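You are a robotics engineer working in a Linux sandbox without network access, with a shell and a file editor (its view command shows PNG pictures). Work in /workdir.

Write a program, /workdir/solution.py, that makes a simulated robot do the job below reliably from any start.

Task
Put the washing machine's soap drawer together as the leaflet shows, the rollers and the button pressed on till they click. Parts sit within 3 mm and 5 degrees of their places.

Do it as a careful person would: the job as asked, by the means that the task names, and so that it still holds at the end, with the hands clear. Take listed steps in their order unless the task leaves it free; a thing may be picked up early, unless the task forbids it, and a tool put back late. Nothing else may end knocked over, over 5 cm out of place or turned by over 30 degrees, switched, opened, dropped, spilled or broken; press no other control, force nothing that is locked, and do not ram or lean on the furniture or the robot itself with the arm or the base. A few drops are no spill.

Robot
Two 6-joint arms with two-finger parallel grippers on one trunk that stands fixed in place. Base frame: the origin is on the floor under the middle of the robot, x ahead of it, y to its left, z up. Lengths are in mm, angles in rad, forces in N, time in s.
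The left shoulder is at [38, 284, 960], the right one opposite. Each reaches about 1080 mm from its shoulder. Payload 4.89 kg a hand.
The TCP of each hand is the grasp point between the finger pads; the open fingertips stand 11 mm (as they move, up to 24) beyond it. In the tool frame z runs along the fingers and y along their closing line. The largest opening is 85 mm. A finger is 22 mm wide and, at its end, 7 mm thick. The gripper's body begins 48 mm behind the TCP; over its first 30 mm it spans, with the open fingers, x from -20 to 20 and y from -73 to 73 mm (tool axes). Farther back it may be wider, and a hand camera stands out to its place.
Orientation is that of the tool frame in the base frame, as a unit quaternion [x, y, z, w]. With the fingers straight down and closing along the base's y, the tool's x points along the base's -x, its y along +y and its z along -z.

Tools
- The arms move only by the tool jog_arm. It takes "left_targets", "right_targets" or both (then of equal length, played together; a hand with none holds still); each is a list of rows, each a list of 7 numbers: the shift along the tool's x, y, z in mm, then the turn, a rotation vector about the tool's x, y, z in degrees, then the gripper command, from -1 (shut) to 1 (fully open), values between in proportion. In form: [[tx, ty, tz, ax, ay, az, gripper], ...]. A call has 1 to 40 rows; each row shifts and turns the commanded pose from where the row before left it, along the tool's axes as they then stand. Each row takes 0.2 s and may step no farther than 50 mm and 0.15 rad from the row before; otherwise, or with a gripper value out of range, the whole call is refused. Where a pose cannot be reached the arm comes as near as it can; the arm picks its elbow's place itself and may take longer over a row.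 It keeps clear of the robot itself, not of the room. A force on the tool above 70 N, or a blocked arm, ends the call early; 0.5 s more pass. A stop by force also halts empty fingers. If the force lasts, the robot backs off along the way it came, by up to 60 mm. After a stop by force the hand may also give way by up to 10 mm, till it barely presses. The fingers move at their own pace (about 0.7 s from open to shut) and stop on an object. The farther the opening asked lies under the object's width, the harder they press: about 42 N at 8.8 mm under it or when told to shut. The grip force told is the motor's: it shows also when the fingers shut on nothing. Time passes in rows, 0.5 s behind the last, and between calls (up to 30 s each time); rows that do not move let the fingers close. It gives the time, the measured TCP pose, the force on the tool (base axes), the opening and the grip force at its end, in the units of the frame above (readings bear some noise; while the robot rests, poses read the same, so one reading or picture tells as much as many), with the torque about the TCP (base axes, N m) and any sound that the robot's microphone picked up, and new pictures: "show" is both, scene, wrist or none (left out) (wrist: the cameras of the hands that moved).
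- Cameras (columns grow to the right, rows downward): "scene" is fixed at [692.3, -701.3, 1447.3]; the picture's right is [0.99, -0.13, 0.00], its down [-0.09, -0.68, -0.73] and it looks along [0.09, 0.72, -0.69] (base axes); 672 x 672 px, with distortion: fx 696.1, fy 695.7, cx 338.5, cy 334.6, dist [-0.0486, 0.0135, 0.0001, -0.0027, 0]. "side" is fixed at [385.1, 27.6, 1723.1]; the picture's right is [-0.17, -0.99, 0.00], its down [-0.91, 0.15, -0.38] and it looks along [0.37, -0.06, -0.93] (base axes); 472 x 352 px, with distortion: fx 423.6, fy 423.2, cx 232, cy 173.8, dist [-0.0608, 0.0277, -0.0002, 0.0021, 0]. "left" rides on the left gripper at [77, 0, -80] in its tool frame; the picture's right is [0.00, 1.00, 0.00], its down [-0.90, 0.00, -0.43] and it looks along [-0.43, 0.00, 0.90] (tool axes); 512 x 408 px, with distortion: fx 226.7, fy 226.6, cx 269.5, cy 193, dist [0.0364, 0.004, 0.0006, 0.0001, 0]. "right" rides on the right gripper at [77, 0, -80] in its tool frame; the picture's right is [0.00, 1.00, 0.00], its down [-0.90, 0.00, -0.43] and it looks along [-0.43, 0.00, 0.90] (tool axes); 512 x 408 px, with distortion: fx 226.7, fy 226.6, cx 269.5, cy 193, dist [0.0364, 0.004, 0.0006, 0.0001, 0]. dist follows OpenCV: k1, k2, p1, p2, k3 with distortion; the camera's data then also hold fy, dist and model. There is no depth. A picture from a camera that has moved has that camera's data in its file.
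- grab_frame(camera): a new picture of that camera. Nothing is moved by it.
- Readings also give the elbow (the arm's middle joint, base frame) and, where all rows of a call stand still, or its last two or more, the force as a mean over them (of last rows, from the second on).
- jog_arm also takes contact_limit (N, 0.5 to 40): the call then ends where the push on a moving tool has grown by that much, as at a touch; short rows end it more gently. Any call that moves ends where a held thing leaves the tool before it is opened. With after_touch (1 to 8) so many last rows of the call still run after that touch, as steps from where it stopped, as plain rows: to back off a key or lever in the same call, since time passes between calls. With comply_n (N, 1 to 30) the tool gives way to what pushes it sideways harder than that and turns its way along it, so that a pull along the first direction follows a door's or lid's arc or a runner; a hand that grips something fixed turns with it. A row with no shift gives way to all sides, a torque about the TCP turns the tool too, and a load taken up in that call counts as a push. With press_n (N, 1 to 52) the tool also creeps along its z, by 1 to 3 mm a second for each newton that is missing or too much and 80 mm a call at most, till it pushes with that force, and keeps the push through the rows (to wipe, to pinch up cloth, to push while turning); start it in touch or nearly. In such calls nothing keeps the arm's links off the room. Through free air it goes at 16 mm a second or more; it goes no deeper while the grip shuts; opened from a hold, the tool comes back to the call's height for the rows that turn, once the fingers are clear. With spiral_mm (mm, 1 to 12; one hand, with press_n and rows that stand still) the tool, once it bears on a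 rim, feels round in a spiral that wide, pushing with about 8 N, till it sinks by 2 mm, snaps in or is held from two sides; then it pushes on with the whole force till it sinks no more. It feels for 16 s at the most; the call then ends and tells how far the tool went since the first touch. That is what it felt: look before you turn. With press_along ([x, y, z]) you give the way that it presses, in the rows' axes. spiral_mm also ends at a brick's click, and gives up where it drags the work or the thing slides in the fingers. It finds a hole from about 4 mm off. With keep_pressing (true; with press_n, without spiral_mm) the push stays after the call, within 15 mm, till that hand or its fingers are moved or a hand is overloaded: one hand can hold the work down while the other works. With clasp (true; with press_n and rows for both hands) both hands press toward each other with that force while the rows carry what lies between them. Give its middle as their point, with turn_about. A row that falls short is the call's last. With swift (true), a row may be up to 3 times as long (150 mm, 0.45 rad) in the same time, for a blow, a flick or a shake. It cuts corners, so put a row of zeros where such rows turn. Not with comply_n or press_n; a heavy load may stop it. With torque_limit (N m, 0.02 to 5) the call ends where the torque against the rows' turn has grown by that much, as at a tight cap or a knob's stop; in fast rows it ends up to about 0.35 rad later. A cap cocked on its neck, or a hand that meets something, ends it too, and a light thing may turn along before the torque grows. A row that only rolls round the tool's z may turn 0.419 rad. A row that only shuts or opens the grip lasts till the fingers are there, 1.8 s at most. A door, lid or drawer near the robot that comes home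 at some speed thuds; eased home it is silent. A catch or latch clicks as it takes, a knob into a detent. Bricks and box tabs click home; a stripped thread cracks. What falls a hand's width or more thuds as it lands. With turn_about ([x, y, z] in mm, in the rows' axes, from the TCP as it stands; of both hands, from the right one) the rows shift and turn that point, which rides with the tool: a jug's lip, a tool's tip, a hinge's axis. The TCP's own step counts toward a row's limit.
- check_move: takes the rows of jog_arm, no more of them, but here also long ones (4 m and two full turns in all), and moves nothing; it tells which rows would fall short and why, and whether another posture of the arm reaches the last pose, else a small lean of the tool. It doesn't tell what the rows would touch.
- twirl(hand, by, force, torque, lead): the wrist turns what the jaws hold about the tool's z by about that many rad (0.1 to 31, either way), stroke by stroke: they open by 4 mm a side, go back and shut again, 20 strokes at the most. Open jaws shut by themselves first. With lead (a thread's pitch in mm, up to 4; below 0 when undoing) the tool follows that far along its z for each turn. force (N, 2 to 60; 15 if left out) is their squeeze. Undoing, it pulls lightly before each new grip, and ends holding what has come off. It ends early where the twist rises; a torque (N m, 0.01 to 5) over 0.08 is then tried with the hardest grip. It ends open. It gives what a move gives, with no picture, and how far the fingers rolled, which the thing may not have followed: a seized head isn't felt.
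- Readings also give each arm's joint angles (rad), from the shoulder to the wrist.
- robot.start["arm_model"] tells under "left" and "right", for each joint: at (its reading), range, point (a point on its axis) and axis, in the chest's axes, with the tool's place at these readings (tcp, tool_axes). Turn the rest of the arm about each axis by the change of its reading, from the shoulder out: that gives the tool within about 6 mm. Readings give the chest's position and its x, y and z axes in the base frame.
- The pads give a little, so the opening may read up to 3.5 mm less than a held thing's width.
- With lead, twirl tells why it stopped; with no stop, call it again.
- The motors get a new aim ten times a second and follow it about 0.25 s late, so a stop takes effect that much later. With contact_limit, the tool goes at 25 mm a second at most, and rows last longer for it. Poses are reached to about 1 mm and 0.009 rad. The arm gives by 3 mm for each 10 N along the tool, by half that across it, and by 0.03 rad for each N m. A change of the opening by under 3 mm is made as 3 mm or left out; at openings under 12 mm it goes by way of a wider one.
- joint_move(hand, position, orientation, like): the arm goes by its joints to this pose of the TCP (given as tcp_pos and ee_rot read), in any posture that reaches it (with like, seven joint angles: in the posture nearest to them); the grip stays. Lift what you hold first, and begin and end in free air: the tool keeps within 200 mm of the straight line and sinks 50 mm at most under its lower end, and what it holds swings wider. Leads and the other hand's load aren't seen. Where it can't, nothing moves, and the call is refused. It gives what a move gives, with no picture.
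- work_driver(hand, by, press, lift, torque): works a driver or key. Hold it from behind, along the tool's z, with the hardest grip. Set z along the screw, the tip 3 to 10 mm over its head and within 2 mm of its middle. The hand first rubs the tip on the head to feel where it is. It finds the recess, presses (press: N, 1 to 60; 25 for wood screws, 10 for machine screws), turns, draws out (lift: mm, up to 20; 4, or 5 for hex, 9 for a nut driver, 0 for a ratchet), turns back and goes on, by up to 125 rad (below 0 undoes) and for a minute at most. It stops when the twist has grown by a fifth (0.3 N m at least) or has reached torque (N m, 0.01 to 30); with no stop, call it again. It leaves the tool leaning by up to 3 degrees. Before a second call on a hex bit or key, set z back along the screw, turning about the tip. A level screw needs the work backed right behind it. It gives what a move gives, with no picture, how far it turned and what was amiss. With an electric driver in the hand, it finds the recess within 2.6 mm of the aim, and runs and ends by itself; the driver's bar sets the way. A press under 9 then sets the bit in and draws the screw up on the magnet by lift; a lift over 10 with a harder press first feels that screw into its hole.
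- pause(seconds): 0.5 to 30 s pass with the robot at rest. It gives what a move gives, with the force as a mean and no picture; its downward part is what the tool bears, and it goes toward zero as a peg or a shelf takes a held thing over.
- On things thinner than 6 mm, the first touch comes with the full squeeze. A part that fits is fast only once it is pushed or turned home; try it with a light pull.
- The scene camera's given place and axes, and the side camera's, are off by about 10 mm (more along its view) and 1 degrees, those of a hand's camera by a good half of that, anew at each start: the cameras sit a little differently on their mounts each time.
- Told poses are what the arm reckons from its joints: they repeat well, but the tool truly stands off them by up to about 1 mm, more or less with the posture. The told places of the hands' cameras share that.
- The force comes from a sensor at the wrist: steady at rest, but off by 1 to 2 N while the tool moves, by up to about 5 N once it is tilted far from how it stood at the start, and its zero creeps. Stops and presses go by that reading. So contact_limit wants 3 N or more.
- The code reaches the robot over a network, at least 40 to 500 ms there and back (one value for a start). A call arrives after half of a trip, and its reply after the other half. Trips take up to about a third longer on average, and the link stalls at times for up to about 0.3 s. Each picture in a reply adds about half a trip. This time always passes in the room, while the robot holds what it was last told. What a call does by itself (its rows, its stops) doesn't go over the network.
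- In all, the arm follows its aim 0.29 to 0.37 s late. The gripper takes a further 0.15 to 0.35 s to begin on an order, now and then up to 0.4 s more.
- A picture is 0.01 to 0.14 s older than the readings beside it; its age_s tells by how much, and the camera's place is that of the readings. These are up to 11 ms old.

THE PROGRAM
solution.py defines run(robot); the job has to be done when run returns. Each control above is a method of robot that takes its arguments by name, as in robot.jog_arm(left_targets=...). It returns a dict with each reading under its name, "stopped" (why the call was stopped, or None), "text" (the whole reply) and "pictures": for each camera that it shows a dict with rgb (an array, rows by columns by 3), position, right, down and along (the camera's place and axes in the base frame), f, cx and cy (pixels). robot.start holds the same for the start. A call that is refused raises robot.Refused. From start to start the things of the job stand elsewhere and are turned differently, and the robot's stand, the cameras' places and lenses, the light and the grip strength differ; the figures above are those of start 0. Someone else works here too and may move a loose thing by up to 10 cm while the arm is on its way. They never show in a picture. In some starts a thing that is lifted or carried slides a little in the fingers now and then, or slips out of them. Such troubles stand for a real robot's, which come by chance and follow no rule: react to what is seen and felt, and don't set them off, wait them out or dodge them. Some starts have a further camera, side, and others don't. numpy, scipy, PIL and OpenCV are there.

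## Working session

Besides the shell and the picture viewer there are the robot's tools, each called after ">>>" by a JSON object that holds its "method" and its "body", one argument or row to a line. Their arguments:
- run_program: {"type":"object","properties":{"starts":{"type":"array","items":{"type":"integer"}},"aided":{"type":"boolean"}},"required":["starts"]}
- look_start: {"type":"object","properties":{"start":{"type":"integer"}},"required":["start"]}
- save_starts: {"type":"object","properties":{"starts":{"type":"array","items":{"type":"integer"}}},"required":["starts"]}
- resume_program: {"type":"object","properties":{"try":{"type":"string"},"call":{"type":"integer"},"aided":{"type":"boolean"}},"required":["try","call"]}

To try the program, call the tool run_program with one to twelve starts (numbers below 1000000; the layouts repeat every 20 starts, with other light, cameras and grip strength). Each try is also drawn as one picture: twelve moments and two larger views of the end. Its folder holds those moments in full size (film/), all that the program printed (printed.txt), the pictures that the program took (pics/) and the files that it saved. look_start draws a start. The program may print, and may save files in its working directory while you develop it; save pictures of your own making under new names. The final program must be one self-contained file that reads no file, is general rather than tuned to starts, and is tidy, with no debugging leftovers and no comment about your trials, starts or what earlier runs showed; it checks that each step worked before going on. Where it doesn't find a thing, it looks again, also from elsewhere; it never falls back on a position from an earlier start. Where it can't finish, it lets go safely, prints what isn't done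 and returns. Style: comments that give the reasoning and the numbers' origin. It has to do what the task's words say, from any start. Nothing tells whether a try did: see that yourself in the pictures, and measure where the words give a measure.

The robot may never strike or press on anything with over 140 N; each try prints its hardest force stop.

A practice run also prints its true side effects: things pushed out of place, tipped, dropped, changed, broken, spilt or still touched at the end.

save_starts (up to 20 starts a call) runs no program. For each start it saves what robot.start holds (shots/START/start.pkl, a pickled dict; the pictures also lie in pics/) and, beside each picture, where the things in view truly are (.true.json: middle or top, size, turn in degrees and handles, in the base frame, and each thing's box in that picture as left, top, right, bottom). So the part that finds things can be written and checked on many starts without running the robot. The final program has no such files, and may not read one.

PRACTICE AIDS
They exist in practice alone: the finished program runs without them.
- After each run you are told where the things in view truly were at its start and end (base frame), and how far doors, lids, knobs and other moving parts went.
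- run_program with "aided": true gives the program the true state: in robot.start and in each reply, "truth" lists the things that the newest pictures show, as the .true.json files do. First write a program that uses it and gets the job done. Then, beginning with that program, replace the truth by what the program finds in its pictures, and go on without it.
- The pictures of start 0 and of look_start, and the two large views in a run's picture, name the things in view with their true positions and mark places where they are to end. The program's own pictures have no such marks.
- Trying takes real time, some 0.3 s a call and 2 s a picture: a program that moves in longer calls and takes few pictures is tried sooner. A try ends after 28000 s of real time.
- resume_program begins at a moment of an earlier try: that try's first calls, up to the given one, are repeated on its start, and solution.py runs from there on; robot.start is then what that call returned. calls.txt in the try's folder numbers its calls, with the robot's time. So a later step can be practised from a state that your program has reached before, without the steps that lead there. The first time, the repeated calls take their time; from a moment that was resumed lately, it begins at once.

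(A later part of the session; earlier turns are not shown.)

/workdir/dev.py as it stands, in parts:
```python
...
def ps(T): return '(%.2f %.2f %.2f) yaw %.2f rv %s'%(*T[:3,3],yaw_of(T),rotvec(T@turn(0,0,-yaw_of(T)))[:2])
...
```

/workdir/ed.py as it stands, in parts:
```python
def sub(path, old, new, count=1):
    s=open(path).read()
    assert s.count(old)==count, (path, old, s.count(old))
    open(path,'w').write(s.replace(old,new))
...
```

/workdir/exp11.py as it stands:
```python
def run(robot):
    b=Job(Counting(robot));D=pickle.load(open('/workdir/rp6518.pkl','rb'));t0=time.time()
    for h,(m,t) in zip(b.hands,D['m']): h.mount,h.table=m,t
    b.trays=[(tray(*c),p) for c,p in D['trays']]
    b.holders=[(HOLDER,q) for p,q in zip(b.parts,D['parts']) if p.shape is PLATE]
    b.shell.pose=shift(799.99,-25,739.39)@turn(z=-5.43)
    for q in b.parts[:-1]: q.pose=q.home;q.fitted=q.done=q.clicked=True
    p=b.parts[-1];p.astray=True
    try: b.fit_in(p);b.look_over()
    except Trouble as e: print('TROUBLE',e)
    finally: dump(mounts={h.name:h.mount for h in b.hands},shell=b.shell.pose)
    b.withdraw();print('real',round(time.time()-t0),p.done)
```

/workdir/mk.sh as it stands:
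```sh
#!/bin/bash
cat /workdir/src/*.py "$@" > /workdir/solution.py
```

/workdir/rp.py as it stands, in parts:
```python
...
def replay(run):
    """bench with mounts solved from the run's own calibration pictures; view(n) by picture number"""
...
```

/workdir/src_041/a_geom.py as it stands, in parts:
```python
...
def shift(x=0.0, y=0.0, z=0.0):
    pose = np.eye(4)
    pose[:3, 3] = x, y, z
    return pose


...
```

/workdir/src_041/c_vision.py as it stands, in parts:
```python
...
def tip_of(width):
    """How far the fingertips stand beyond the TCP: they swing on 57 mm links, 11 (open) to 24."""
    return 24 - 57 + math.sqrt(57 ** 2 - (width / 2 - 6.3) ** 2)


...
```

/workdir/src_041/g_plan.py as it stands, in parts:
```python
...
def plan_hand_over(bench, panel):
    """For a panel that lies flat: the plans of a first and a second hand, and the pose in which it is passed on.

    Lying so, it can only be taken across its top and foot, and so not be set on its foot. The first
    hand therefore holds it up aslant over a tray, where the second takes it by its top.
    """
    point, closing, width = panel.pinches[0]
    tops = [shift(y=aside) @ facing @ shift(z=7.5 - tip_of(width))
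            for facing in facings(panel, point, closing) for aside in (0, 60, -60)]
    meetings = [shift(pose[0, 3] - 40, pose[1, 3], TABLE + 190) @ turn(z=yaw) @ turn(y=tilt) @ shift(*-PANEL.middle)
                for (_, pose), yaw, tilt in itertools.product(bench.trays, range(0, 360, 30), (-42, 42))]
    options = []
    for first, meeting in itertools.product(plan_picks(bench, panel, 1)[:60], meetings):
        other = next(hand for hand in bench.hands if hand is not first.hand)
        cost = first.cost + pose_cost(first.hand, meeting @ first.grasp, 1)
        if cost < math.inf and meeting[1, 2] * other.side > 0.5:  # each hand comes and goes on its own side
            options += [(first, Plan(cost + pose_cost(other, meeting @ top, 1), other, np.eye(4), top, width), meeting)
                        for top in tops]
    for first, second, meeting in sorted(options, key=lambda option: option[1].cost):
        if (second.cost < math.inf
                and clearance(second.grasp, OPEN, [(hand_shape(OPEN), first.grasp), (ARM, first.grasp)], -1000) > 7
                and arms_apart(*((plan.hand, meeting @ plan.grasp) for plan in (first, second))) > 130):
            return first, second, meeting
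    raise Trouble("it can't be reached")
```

View /workdir/v/a.png

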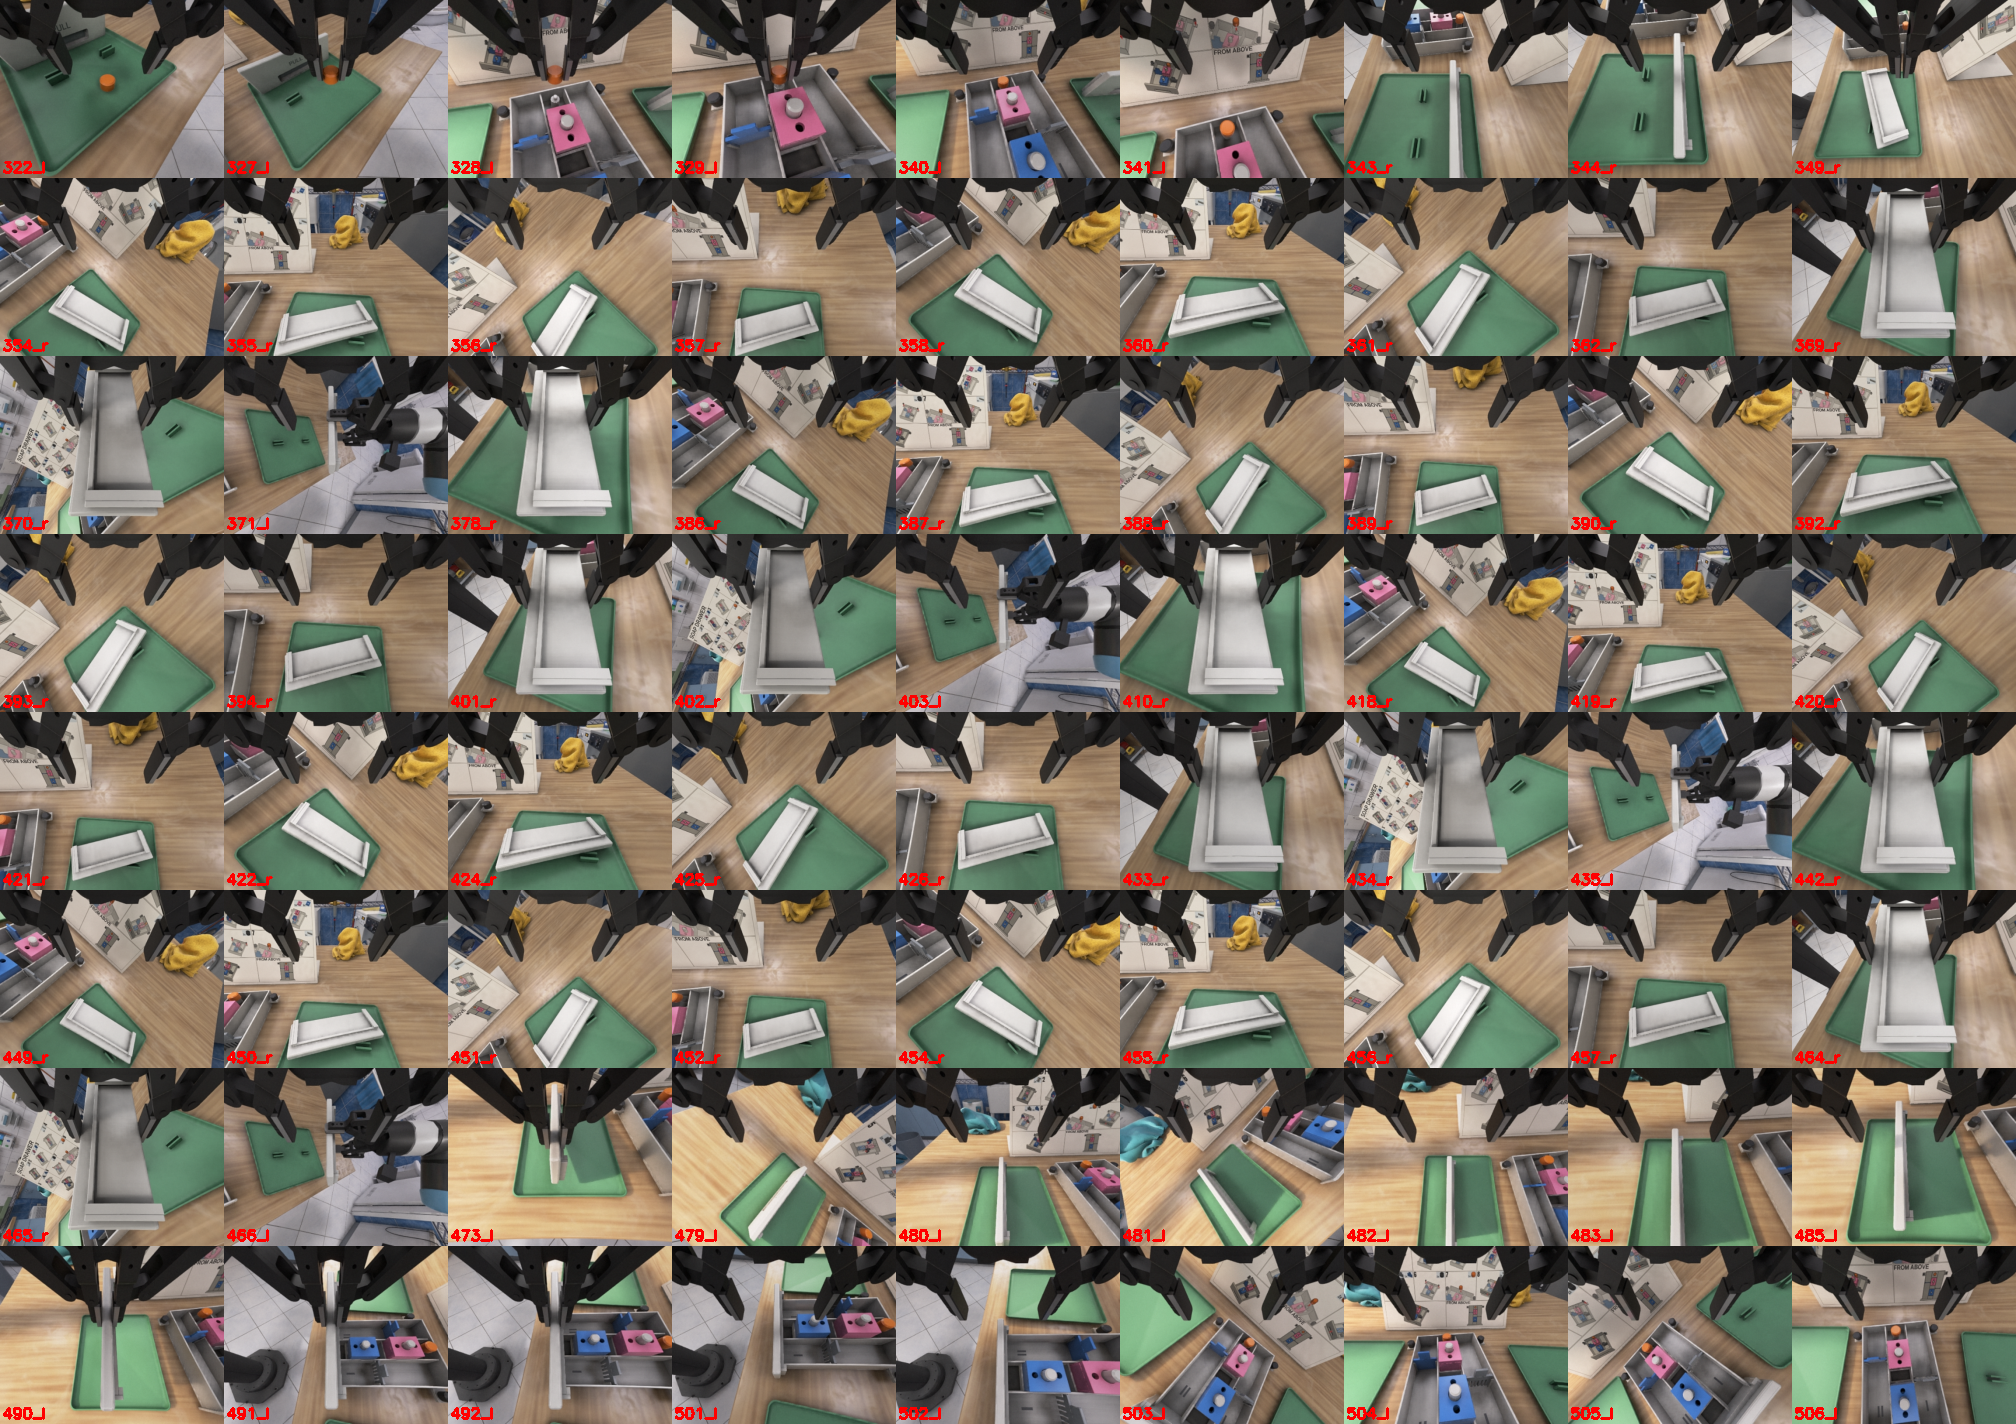

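```bash
cd /workdir && sed -n 300,345p runs/043_start10617/calls.txt | tr '\n' ';'; ls runs/043_start10617/pics | grep png | tr '\n' ' '; cat runs/043_start10617/pics/371_left.json; cat > solution.py <<'E'
def run(robot):
    print(robot.start["text"])
E
```

```text
300 602.0 s jog_arm;301 606.4 s jog_arm;302 609.5 s jog_arm;303 610.9 s jog_arm;304 612.6 s jog_arm;305 614.1 s jog_arm;306 615.9 s jog_arm;307 617.0 s jog_arm;308 618.2 s jog_arm;309 619.1 s jog_arm;310 621.1 s jog_arm;311 622.4 s jog_arm;312 625.1 s jog_arm;313 628.2 s jog_arm;314 631.1 s jog_arm;315 633.7 s jog_arm;316 666.3 s jog_arm;317 669.2 s jog_arm;318 672.2 s jog_arm;319 674.8 s jog_arm;320 708.9 s jog_arm;321 710.7 s jog_arm;322 713.4 s jog_arm;323 714.9 s jog_arm;324 716.0 s jog_arm;325 717.4 s jog_arm;326 723.5 s jog_arm;327 728.2 s jog_arm;328 730.4 s jog_arm;329 733.5 s jog_arm;330 735.3 s jog_arm;331 737.6 s jog_arm;332 739.3 s jog_arm;333 743.2 s jog_arm;334 748.9 s jog_arm;335 750.4 s jog_arm;336 753.4 s jog_arm;337 754.3 s jog_arm;338 755.8 s jog_arm;339 757.1 s jog_arm;340 758.5 s jog_arm;341 762.2 s jog_arm;342 765.2 s jog_arm;343 768.1 s jog_arm;344 770.7 s jog_arm;345 803.3 s jog_arm;000_left.png 000_right.png 000_scene.png 000_side.png 002_left.png 003_left.png 005_left.png 006_left.png 007_left.png 009_left.png 011_left.png 012_left.png 013_left.png 015_left.png 016_left.png 018_left.png 020_left.png 023_right.png 024_right.png 025_right.png 027_right.png 028_right.png 029_right.png 031_right.png 032_right.png 033_right.png 035_right.png 036_right.png 038_right.png 040_right.png 043_left.png 044_left.png 050_left.png 051_left.png 053_left.png 076_left.png 077_left.png 078_left.png 079_left.png 085_left.png 086_left.png 088_left.png 107_left.png 108_left.png 110_right.png 128_right.png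 129_right.png 132_left.png 133_left.png 138_left.png 139_left.png 141_left.png 151_left.png 152_left.png 153_left.png 154_left.png 160_left.png 161_left.png 162_left.png 173_left.png 174_left.png 175_left.png 176_left.png 182_left.png 183_left.png 184_left.png 191_left.png 192_left.png 193_left.png 194_left.png 199_left.png 200_left.png 201_left.png 208_left.png 209_left.png 211_right.png 212_right.png 218_right.png 219_right.png 220_right.png 230_right.png 231_right.png 232_right.png 233_right.png 238_right.png 239_right.png 241_right.png 251_right.png 252_right.png 255_left.png 256_left.png 261_left.png 262_left.png 263_left.png 274_left.png 275_left.png 277_right.png 278_right.png 284_right.png 285_right.png 286_right.png 296_right.png 297_right.png 298_right.png 318_right.png 319_right.png 321_left.png 322_left.png 327_left.png 328_left.png 329_left.png 340_left.png 341_left.png 343_right.png 344_right.png 349_right.png 354_right.png 355_right.png 356_right.png 357_right.png 358_right.png 360_right.png 361_right.png 362_right.png 369_right.png 370_right.png 371_left.png 378_right.png 386_right.png 387_right.png 388_right.png 389_right.png 390_right.png 392_right.png 393_right.png 394_right.png 401_right.png 402_right.png 403_left.png 410_right.png 418_right.png 419_right.png 420_right.png 421_right.png 422_right.png 424_right.png 425_right.png 426_right.png 433_right.png 434_right.png 435_left.png 442_right.png 449_right.png 450_right.png 451_right.png 452_right.png 454_right.png 455_right.png 456_right.png 457_right.png 464_right.png 465_right.png 466_left.png 473_left.png 479_left.png 480_left.png 481_left.png 482_left.png 483_left.png 485_left.png 490_left.png 491_left.png 492_left.png 501_left.png 502_left.png 503_left.png 504_left.png 505_left.png 506_left.png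 {"position": [637.3, -56.1, 1057.7], "right": [0.3769, 0.6424, -0.6673], "down": [0.9236, -0.2068, 0.3226], "along": [0.0692, -0.7379, -0.6713], "f": 226.7, "cx": 269.5, "cy": 193.0, "fy": 226.6, "dist": [0.0364, 0.004, 0.0006, 0.0001, 0], "model": "radial", "age_s": 0.038}
```

>>> {"method": "resume_program", "body": {
  "try": "043_start10617",
  "call": 330,
  "aided": true
}}

```text
start 10617: the program ran to its end; ended at 735 s after 0 calls; force stops 0; side effects: soap panel is still touched; picture: runs/044_start10617/film.png
truly, at the start (base frame, mm): soap drawer shell middle [753.0, 28.0, 765.0], turned -84.0 degrees; blue softener insert middle [824.0, 215.0, 766.0], turned -90.0 degrees; white siphon tube middle [666.0, 215.0, 774.0], turned -90.0 degrees; blue softener cover middle [736.0, 215.0, 750.0], turned -90.0 degrees; pink bleach insert middle [894.0, 413.0, 762.0], turned -64.0 degrees; white siphon tube middle [666.0, 305.0, 774.0], turned -90.0 degrees; pink bleach cover middle [736.0, 305.0, 750.0], turned -90.0 degrees; blue liquid flap middle [734.0, -282.0, 772.0], turned -94.0 degrees; grey prewash comb middle [741.0, -182.0, 772.0], turned -94.0 degrees; white front panel middle [806.0, -237.0, 778.0], turned -94.0 degrees; black guide roller middle [681.0, -168.0, 751.0], turned -94.0 degrees; black guide roller middle [673.0, -288.0, 751.0], turned -94.0 degrees; orange release button middle [677.0, -228.0, 752.0], turned -94.0 degrees; panel tray middle [737.0, -232.0, 749.0], turned -94.0 degrees; cup tray middle [750.0, 260.0, 746.0], turned -90.0 degrees
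truly, at the end (base frame, mm): soap drawer shell middle [753.0, 28.0, 765.0], turned -84.0 degrees; blue softener insert middle [704.0, 23.0, 766.0], turned -84.0 degrees; white siphon tube middle [704.0, 22.0, 780.0], turned -117.0 degrees; blue softener cover middle [704.0, 22.0, 788.0], turned -84.0 degrees; pink bleach insert middle [789.0, 31.0, 766.0], turned -84.0 degrees; white siphon tube middle [790.0, 31.0, 780.0], turned -112.0 degrees; pink bleach cover middle [790.0, 31.0, 788.0], turned -84.0 degrees; blue liquid flap middle [779.0, 81.0, 772.0], turned -84.0 degrees; grey prewash comb middle [740.0, -23.0, 772.0], turned -84.0 degrees; white front panel middle [696.0, -231.0, 929.0], turned 150.0 degrees; black guide roller middle [836.0, 129.0, 770.0], turned -152.0 degrees; black guide roller middle [855.0, -54.0, 770.0], turned 1.0 degrees; orange release button middle [842.0, 37.0, 784.0], turned -57.0 degrees; panel tray middle [737.0, -232.0, 749.0], turned -94.0 degrees; soap drawer leaflet middle [1036.0, 45.0, 873.0], turned -88.0 degrees
clock: 735.3
left_tcp_pos: [656.8, -176.2, 957.2]
left_ee_rot: [0.243, 0.901, -0.349, -0.085]
left_force: [0.4, -2.3, 6.9]
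left_mean force: [1.0, -1.31, 5.95]
left_torque: [0.47, 0.03, -0.18]
left_grip_width: 17.2
left_gripper_force: 44.5
left_joint angles: [0.426, 0.86, 0.0, 0.953, 1.744, 0.84, -0.126]
left_elbow: [349.9, 280.0, 1236.9]
right_tcp_pos: [695.0, -234.0, 932.2]
right_ee_rot: [0.237, 0.883, 0.39, 0.109]
right_force: [0.1, 2.6, -5.7]
right_mean force: [-0.32, 2.28, -4.63]
right_torque: [-0.11, -0.22, -0.48]
right_grip_width: 68.0
right_gripper_force: 40.3
right_joint angles: [-0.19, 0.412, 0.0, 1.99, 2.758, 0.801, 0.48]
right_elbow: [228.2, -445.1, 1349.8]
left joints allow a turn about the tool's z of: [2.793, -3.142]
chest position: [0.2, 0.0, 960.0]
chest axes: [[1.0, 0.0, 0.0], [0.0, 1.0, 0.0], [0.0, 0.0, 1.0]]
```

```bash
cd /workdir && cp sol_042.py solution.py
```

```text
(no output)
```

```bash
cd /workdir && PYTHONPATH=. python3 - <<'E'
from ed import *
sub('src/g_plan.py','''    tops = [shift(y=aside) @ facing @ shift(z=7.5 - tip_of(width))
''','''    # A held panel's place is less sure, so the pads stay 4 mm short of the ledge on its back.
    tops = [shift(y=aside) @ facing @ shift(z=5 - tip_of(width))
''')
from rp import *
b,view=replay('043_start10617');print(ps(b.shell.pose))
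E
cp /tmp/rp_043_start10617.pkl rp10617.pkl
sed -e "s/rp6518/rp10617/; s/shift(799.99,-25,739.39)@turn(z=-5.43)/D['shell']/; s/p=b.parts\[-1\];p.astray=True/p=b.parts[-1];p.astray=True;p.pose=D['parts'][-1]/" exp11.py > exp13.py; cat exp13.py; ./mk.sh dbg.py exp13.py
```

```text
def run(robot):
    b=Job(Counting(robot));D=pickle.load(open('/workdir/rp10617.pkl','rb'));t0=time.time()
    for h,(m,t) in zip(b.hands,D['m']): h.mount,h.table=m,t
    b.trays=[(tray(*c),p) for c,p in D['trays']]
    b.holders=[(HOLDER,q) for p,q in zip(b.parts,D['parts']) if p.shape is PLATE]
    b.shell.pose=D['shell']
    for q in b.parts[:-1]: q.pose=q.home;q.fitted=q.done=q.clicked=True
    p=b.parts[-1];p.astray=True;p.pose=D['parts'][-1]
    try: b.fit_in(p);b.look_over()
    except Trouble as e: print('TROUBLE',e)
    finally: dump(mounts={h.name:h.mount for h in b.hands},shell=b.shell.pose)
    b.withdraw();print('real',round(time.time()-t0),p.done)Traceback (most recent call last):
  File "<stdin>", line 6, in <module>
  File "/workdir/rp.py", line 1, in <module>
    from dev import *
  File "/workdir/dev.py", line 2, in <module>
    for f in sorted(glob.glob('/workdir/src/*.py')): exec(compile(open(f).read(),f,'exec'))
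                                                     ~~~~^^^^^^^^^^^^^^^^^^^^^^^^^^^^^^^^^^
  File "/workdir/src/a_geom.py", line 16, in <module>
    import cv2
ModuleNotFoundError: No module named 'cv2'
cp: cannot stat '/tmp/rp_043_start10617.pkl': No such file or directory
```

>>> {"method": "resume_program", "body": {
  "try": "043_start10617",
  "call": 311,
  "aided": true
}}

```text
start 10617: the program crashed; ended at 622 s after 0 calls; force stops 0; side effects: none; picture: runs/045_start10617/film.png
truly, at the start (base frame, mm): soap drawer shell middle [753.0, 28.0, 765.0], turned -84.0 degrees; blue softener insert middle [824.0, 215.0, 766.0], turned -90.0 degrees; white siphon tube middle [666.0, 215.0, 774.0], turned -90.0 degrees; blue softener cover middle [736.0, 215.0, 750.0], turned -90.0 degrees; pink bleach insert middle [894.0, 413.0, 762.0], turned -64.0 degrees; white siphon tube middle [666.0, 305.0, 774.0], turned -90.0 degrees; pink bleach cover middle [736.0, 305.0, 750.0], turned -90.0 degrees; blue liquid flap middle [734.0, -282.0, 772.0], turned -94.0 degrees; grey prewash comb middle [741.0, -182.0, 772.0], turned -94.0 degrees; white front panel middle [806.0, -237.0, 778.0], turned -94.0 degrees; black guide roller middle [681.0, -168.0, 751.0], turned -94.0 degrees; black guide roller middle [673.0, -288.0, 751.0], turned -94.0 degrees; orange release button middle [677.0, -228.0, 752.0], turned -94.0 degrees; panel tray middle [737.0, -232.0, 749.0], turned -94.0 degrees; cup tray middle [750.0, 260.0, 746.0], turned -90.0 degrees
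truly, at the end (base frame, mm): soap drawer shell middle [753.0, 28.0, 765.0], turned -84.0 degrees; blue softener insert middle [704.0, 23.0, 766.0], turned -84.0 degrees; white siphon tube middle [704.0, 22.0, 780.0], turned -117.0 degrees; blue softener cover middle [704.0, 22.0, 788.0], turned -84.0 degrees; pink bleach insert middle [789.0, 31.0, 766.0], turned -84.0 degrees; white siphon tube middle [790.0, 31.0, 780.0], turned -112.0 degrees; pink bleach cover middle [790.0, 31.0, 788.0], turned -84.0 degrees; blue liquid flap middle [779.0, 81.0, 772.0], turned -84.0 degrees; grey prewash comb middle [740.0, -23.0, 772.0], turned -84.0 degrees; white front panel middle [761.0, -227.0, 766.0], turned -77.0 degrees; black guide roller middle [836.0, 129.0, 770.0], turned -152.0 degrees; black guide roller middle [855.0, -54.0, 770.0], turned 1.0 degrees; orange release button middle [842.0, 37.0, 784.0], turned -57.0 degrees; panel tray middle [737.0, -232.0, 749.0], turned -94.0 degrees; soap drawer leaflet middle [1036.0, 45.0, 873.0], turned -88.0 degrees; cup tray middle [750.0, 260.0, 746.0], turned -90.0 degrees
Traceback (most recent call last):
  File "solution.py", line 2079, in run
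    b=Job(Counting(robot));D=pickle.load(open('/workdir/rp10617.pkl','rb'));t0=time.time()
                                         ~~~~^^^^^^^^^^^^^^^^^^^^^^^^^^^^^
FileNotFoundError: [Errno 2] No such file or directory: '/workdir/rp10617.pkl'
```

```bash
cd /workdir && python3 - <<'E'
from rp import *
b,view=replay('043_start10617');print(ps(b.shell.pose))
E
cp /tmp/rp_043_start10617.pkl rp10617.pkl && sed -i "s/    try: b.fit_in(p)/    try: b.look_for(p);b.fit_in(p)/" exp13.py && ./mk.sh dbg.py exp13.py && grep -n "z=5 - tip_of" solution.py
```

```text
(753.78 27.71 739.93) yaw 5.58 rv [0. 0.]
1522:    tops = [shift(y=aside) @ facing @ shift(z=5 - tip_of(width))
```

>>> {"method": "resume_program", "body": {
  "try": "043_start10617",
  "call": 311,
  "aided": true
}}

```text
start 10617: the program ran to its end; ended at 819 s after 56 calls; force stops 0; side effects: none; picture: runs/046_start10617/film.png
truly, at the start (base frame, mm): soap drawer shell middle [753.0, 28.0, 765.0], turned -84.0 degrees; blue softener insert middle [824.0, 215.0, 766.0], turned -90.0 degrees; white siphon tube middle [666.0, 215.0, 774.0], turned -90.0 degrees; blue softener cover middle [736.0, 215.0, 750.0], turned -90.0 degrees; pink bleach insert middle [894.0, 413.0, 762.0], turned -64.0 degrees; white siphon tube middle [666.0, 305.0, 774.0], turned -90.0 degrees; pink bleach cover middle [736.0, 305.0, 750.0], turned -90.0 degrees; blue liquid flap middle [734.0, -282.0, 772.0], turned -94.0 degrees; grey prewash comb middle [741.0, -182.0, 772.0], turned -94.0 degrees; white front panel middle [806.0, -237.0, 778.0], turned -94.0 degrees; black guide roller middle [681.0, -168.0, 751.0], turned -94.0 degrees; black guide roller middle [673.0, -288.0, 751.0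], turned -94.0 degrees; orange release button middle [677.0, -228.0, 752.0], turned -94.0 degrees; panel tray middle [737.0, -232.0, 749.0], turned -94.0 degrees; cup tray middle [750.0, 260.0, 746.0], turned -90.0 degrees
truly, at the end (base frame, mm): soap drawer shell middle [752.0, 28.0, 765.0], turned -84.0 degrees; blue softener insert middle [704.0, 22.0, 766.0], turned -84.0 degrees; white siphon tube middle [704.0, 22.0, 780.0], turned -117.0 degrees; blue softener cover middle [704.0, 22.0, 788.0], turned -84.0 degrees; pink bleach insert middle [789.0, 31.0, 766.0], turned -84.0 degrees; white siphon tube middle [790.0, 31.0, 780.0], turned -112.0 degrees; pink bleach cover middle [789.0, 31.0, 788.0], turned -84.0 degrees; blue liquid flap middle [779.0, 81.0, 772.0], turned -84.0 degrees; grey prewash comb middle [740.0, -23.0, 772.0], turned -84.0 degrees; white front panel middle [640.0, 16.0, 774.0], turned -84.0 degrees; black guide roller middle [836.0, 129.0, 770.0], turned -152.0 degrees; black guide roller middle [854.0, -54.0, 770.0], turned 1.0 degrees; orange release button middle [842.0, 37.0, 784.0], turned -57.0 degrees; cup tray middle [750.0, 260.0, 746.0], turned -90.0 degrees; panel tray middle [737.0, -232.0, 749.0], turned -94.0 degrees
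real 458 True
```

```bash
cd /workdir && grep -E "SLID|TROUBLE|=====|overlap|meet|taken|held|look for" runs/046_start10617/log.txt | cut -c1-170; ./mk.sh dbg.py exp12.py
```

```text
[7] ===== hand over right 3.86 <3.91 -0.00 34.00 yaw -90.00 rv [ -0. -90.]> <-4.5 -60.0 81.0 yaw 90.0 lean [ 0. -0.]> <685.28 -251.56 904.57 yaw -120.00 rv [-36.37  21.  
[8] held 0.78 [ 0.16 -0.19  0.06 -0.13  0.17  0.01] 68.00
[8] overlap 13.63 13.51
[9] held 0.79 [ 0.34  0.06  0.18 -0.19  0.11  0.06] 68.00
[10] meet 0.82 163 [-0.73 -1.72 -1.6   0.14 -0.92  0.93]
[10] taken 12.10 [2.03 0.75 4.17]
[11] held 0.84 [ 0.28  0.52 -0.19  0.23  0.18 -0.14] 12.10
[15] look for panel ((0.77 0.81 0.94 801 <749.91 280.75 743.99 yaw -90.07 rv [-0.02  0.01]>) (0.53 0.58 0.83 855 <769.22 280.74 744.15 yaw -90.12 rv [-0.02  0.  ]>))
[15] ===== panel left 1.86 <-4.5 -0.0 78.5 yaw 90.0 lean [ 0. -0.]> None
[18] held 0.90 [ 0.09  0.32 -0.05 -0.08 -0.14  0.01] 12.10
[18] overlap 12.68 12.75
[19] held 0.86 [ 0.17  0.17  0.01 -0.11 -0.21  0.09] 12.10
[20] held 0.84 [ 0.03  0.18  0.18 -0.11 -0.21  0.01] 12.10
```

>>> {"method": "resume_program", "body": {
  "try": "028_start4102",
  "call": 311,
  "aided": true
}}

```text
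start 4102: the program ran to its end; ended at 858 s after 78 calls; force stops 0; side effects: none; picture: runs/047_start4102/film.png
truly, at the start (base frame, mm): soap drawer shell middle [751.0, -30.0, 765.0], turned -89.0 degrees; blue softener insert middle [830.0, 151.0, 766.0], turned -92.0 degrees; white siphon tube middle [672.0, 157.0, 774.0], turned -92.0 degrees; blue softener cover middle [742.0, 154.0, 750.0], turned -92.0 degrees; pink bleach insert middle [725.0, 374.0, 762.0], turned -38.0 degrees; white siphon tube middle [676.0, 247.0, 774.0], turned -92.0 degrees; pink bleach cover middle [899.0, 317.0, 747.0], turned 51.0 degrees; blue liquid flap middle [722.0, -329.0, 772.0], turned -92.0 degrees; grey prewash comb middle [726.0, -229.0, 772.0], turned -92.0 degrees; white front panel middle [793.0, -282.0, 778.0], turned -92.0 degrees; black guide roller middle [667.0, -217.0, 751.0], turned -92.0 degrees; black guide roller middle [662.0, -337.0, 751.0], turned -92.0 degrees; orange release button middle [664.0, -277.0, 752.0], turned -92.0 degrees; cup tray middle [758.0, 199.0, 746.0], turned -92.0 degrees; panel tray middle [724.0, -279.0, 749.0], turned -92.0 degrees
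truly, at the end (base frame, mm): soap drawer shell middle [753.0, -29.0, 765.0], turned -88.0 degrees; blue softener insert middle [704.0, -31.0, 766.0], turned -88.0 degrees; white siphon tube middle [790.0, -29.0, 780.0], turned -104.0 degrees; blue softener cover middle [704.0, -32.0, 788.0], turned -88.0 degrees; pink bleach insert middle [790.0, -29.0, 766.0], turned -88.0 degrees; white siphon tube middle [704.0, -32.0, 780.0], turned -124.0 degrees; pink bleach cover middle [790.0, -29.0, 788.0], turned -89.0 degrees; blue liquid flap middle [783.0, 22.0, 772.0], turned -88.0 degrees; grey prewash comb middle [736.0, -81.0, 772.0], turned -88.0 degrees; white front panel middle [639.0, -33.0, 774.0], turned -88.0 degrees; black guide roller middle [843.0, 65.0, 770.0], turned -135.0 degrees; black guide roller middle [848.0, -119.0, 770.0], turned -2.0 degrees; orange release button middle [843.0, -27.0, 784.0], turned -91.0 degrees; panel tray middle [724.0, -279.0, 749.0], turned -92.0 degrees; cup tray middle [758.0, 199.0, 746.0], turned -92.0 degrees
[(np.float64(1.3332360574354474), '028_start4102', 311), (np.float64(32.07877936318636), '028_start5011', 292)]
panel: dropped on purpose
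real 443 True
```

>>> {"method": "resume_program", "body": {
  "try": "028_start5011",
  "call": 292,
  "aided": true
}}

```text
start 5011: the program ran to its end; ended at 806 s after 43 calls; force stops 0; side effects: none; picture: runs/048_start5011/film.png
truly, at the start (base frame, mm): soap drawer shell middle [732.0, -16.0, 765.0], turned -91.0 degrees; blue softener insert middle [824.0, 165.0, 766.0], turned -90.0 degrees; white siphon tube middle [666.0, 165.0, 774.0], turned -90.0 degrees; blue softener cover middle [736.0, 165.0, 750.0], turned -90.0 degrees; pink bleach insert middle [729.0, 241.0, 766.0], turned -17.0 degrees; white siphon tube middle [666.0, 255.0, 774.0], turned -90.0 degrees; pink bleach cover middle [797.0, 381.0, 747.0], turned -40.0 degrees; blue liquid flap middle [720.0, -330.0, 772.0], turned -82.0 degrees; grey prewash comb middle [707.0, -231.0, 772.0], turned -82.0 degrees; white front panel middle [781.0, -272.0, 778.0], turned -82.0 degrees; black guide roller middle [646.0, -229.0, 751.0], turned -82.0 degrees; black guide roller middle [662.0, -348.0, 751.0], turned -82.0 degrees; orange release button middle [654.0, -289.0, 752.0], turned -82.0 degrees; panel tray middle [713.0, -281.0, 749.0], turned -82.0 degrees; cup tray middle [750.0, 210.0, 746.0], turned -90.0 degrees
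truly, at the end (base frame, mm): soap drawer shell middle [731.0, -15.0, 765.0], turned -91.0 degrees; blue softener insert middle [682.0, -15.0, 766.0], turned -91.0 degrees; white siphon tube middle [768.0, -16.0, 780.0], turned -93.0 degrees; blue softener cover middle [682.0, -15.0, 788.0], turned -92.0 degrees; pink bleach insert middle [768.0, -16.0, 766.0], turned -91.0 degrees; white siphon tube middle [682.0, -14.0, 780.0], turned -99.0 degrees; pink bleach cover middle [768.0, -16.0, 788.0], turned -91.0 degrees; blue liquid flap middle [764.0, 35.0, 772.0], turned -91.0 degrees; grey prewash comb middle [712.0, -64.0, 772.0], turned -91.0 degrees; white front panel middle [617.0, -12.0, 774.0], turned -91.0 degrees; black guide roller middle [825.0, 75.0, 770.0], turned -138.0 degrees; black guide roller middle [822.0, -109.0, 770.0], turned 17.0 degrees; orange release button middle [821.0, -16.0, 784.0], turned -85.0 degrees; panel tray middle [713.0, -281.0, 749.0], turned -82.0 degrees; cup tray middle [750.0, 210.0, 746.0], turned -90.0 degrees
[(np.float64(1.9636145881090423), '028_start5011', 292), (np.float64(15.926816182664336), '028_start5112', 301)]
panel: dropped on purpose
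real 256 True
```

```bash
cd /workdir && for r in runs/047_* runs/048_*; do echo == $r; grep -E "DROP|SLID|TROUBLE|=====|overlap|meet|taken|held|other|truth" $r/log.txt | cut -c1-150; done; python3 final.py; cp solution.py sol_049.py; diff sol_042.py solution.py
```

```text
== runs/047_start4102
[-1] ===== panel right 1.73 <-4.5 -0.0 78.5 yaw 90.0 lean [ 0. -0.]> None
[2] held 0.89 [-0.19 -0.    0.3  -0.11 -0.16  0.02] 12.00
[2] overlap 13.57 13.28
[2] DROP panel <677.63 -94.43 827.83 yaw 0.62 rv [-0.07 -0.21]> 4 6
[2] TROUBLE panel dropped on purpose
[10]    truth (((671.00 -194.00 774.00) 88 -98.00))
[10] ===== hand over right 3.27 <3.91 -0.00 34.00 yaw -90.00 rv [ -0. -90.]> <-4.5 -60.0 81.0 yaw 90.0 lean [ 0. -0.]> <672.42 -298.38 904.57 yaw -120
[11]    other 0.00 [ 0.1  -0.05 -0.66  0.03 -0.53  0.15]
[11] held 0.73 [ 0.1  -0.05 -0.54  0.01 -0.38  0.14] 68.00
[11] overlap 14.37 14.97
[12]    other -0.00 [ 0.17  0.22 -0.76 -0.7  -0.37  0.29]
[12] held 0.78 [ 0.21  0.17 -0.42 -0.33 -0.15  0.32] 68.00
[13] meet 0.88 164 [-0.22 -1.11 -1.74  0.63 -0.86  0.34]
[13] taken 12.00 [ 1.62 -0.65  0.98]
[14]    other 0.41 [-0.07 -0.02 -0.31  0.06  6.96  0.04]
[14] SLID
[14] held 0.97 [ 0.  0.  0. -0.  0. -0.] 12.00
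[18] ===== panel left 1.86 <-4.5 -0.0 78.5 yaw 90.0 lean [ 0. -0.]> None
[21] held 0.92 [-0.18  0.49 -0.2  -0.   -0.15  0.07] 12.00
[21] overlap 13.01 13.23
[22] held 0.92 [-0.17 -0.06  0.06 -0.08 -0.12 -0.04] 12.00
[23] held 0.92 [-0.14  0.01  0.   -0.06 -0.21  0.04] 12.00
[24] held 0.90 [-0.2  -0.05  0.23 -0.11 -0.15 -0.01] 12.00
[25] held 0.93 [-0.19 -0.17  0.16 -0.13 -0.2  -0.01] 12.00
== runs/048_start5011
[-1] ===== panel right 1.80 <-4.5 -0.0 78.5 yaw 90.0 lean [ 0. -0.]> None
[2] held 0.90 [-0.02  0.02  0.2  -0.12 -0.15 -0.07] 12.00
[2] overlap 13.22 13.03
[2] DROP panel <657.60 -77.58 826.98 yaw 1.53 rv [ 0.26 -0.2 ]> 4 6
[2] TROUBLE panel dropped on purpose
[10]    truth (((693.00 -187.00 796.00) 11 -92.00))
[10] ===== panel right 1.64 <-4.5 -0.0 78.5 yaw 90.0 lean [ 0. -0.]> None
[11] held 0.95 [-0.05  0.23  0.01  0.02 -0.04 -0.07] 12.00
[11] overlap 13.15 13.15
[12] held 0.95 [-0.03  0.16  0.11 -0.02 -0.11 -0.1 ] 12.00
[13] held 0.95 [ 0.08 -0.05  0.03 -0.07 -0.12 -0.11] 12.00
1993 lines; longest 122 False
never read {'run', '_'}
[]
1512c1512,1513
<     tops = [shift(y=aside) @ facing @ shift(z=7.5 - tip_of(width))
---
>     # A held panel's place is less sure, so the pads stay 4 mm short of the ledge on its back.
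>     tops = [shift(y=aside) @ facing @ shift(z=5 - tip_of(width))
```

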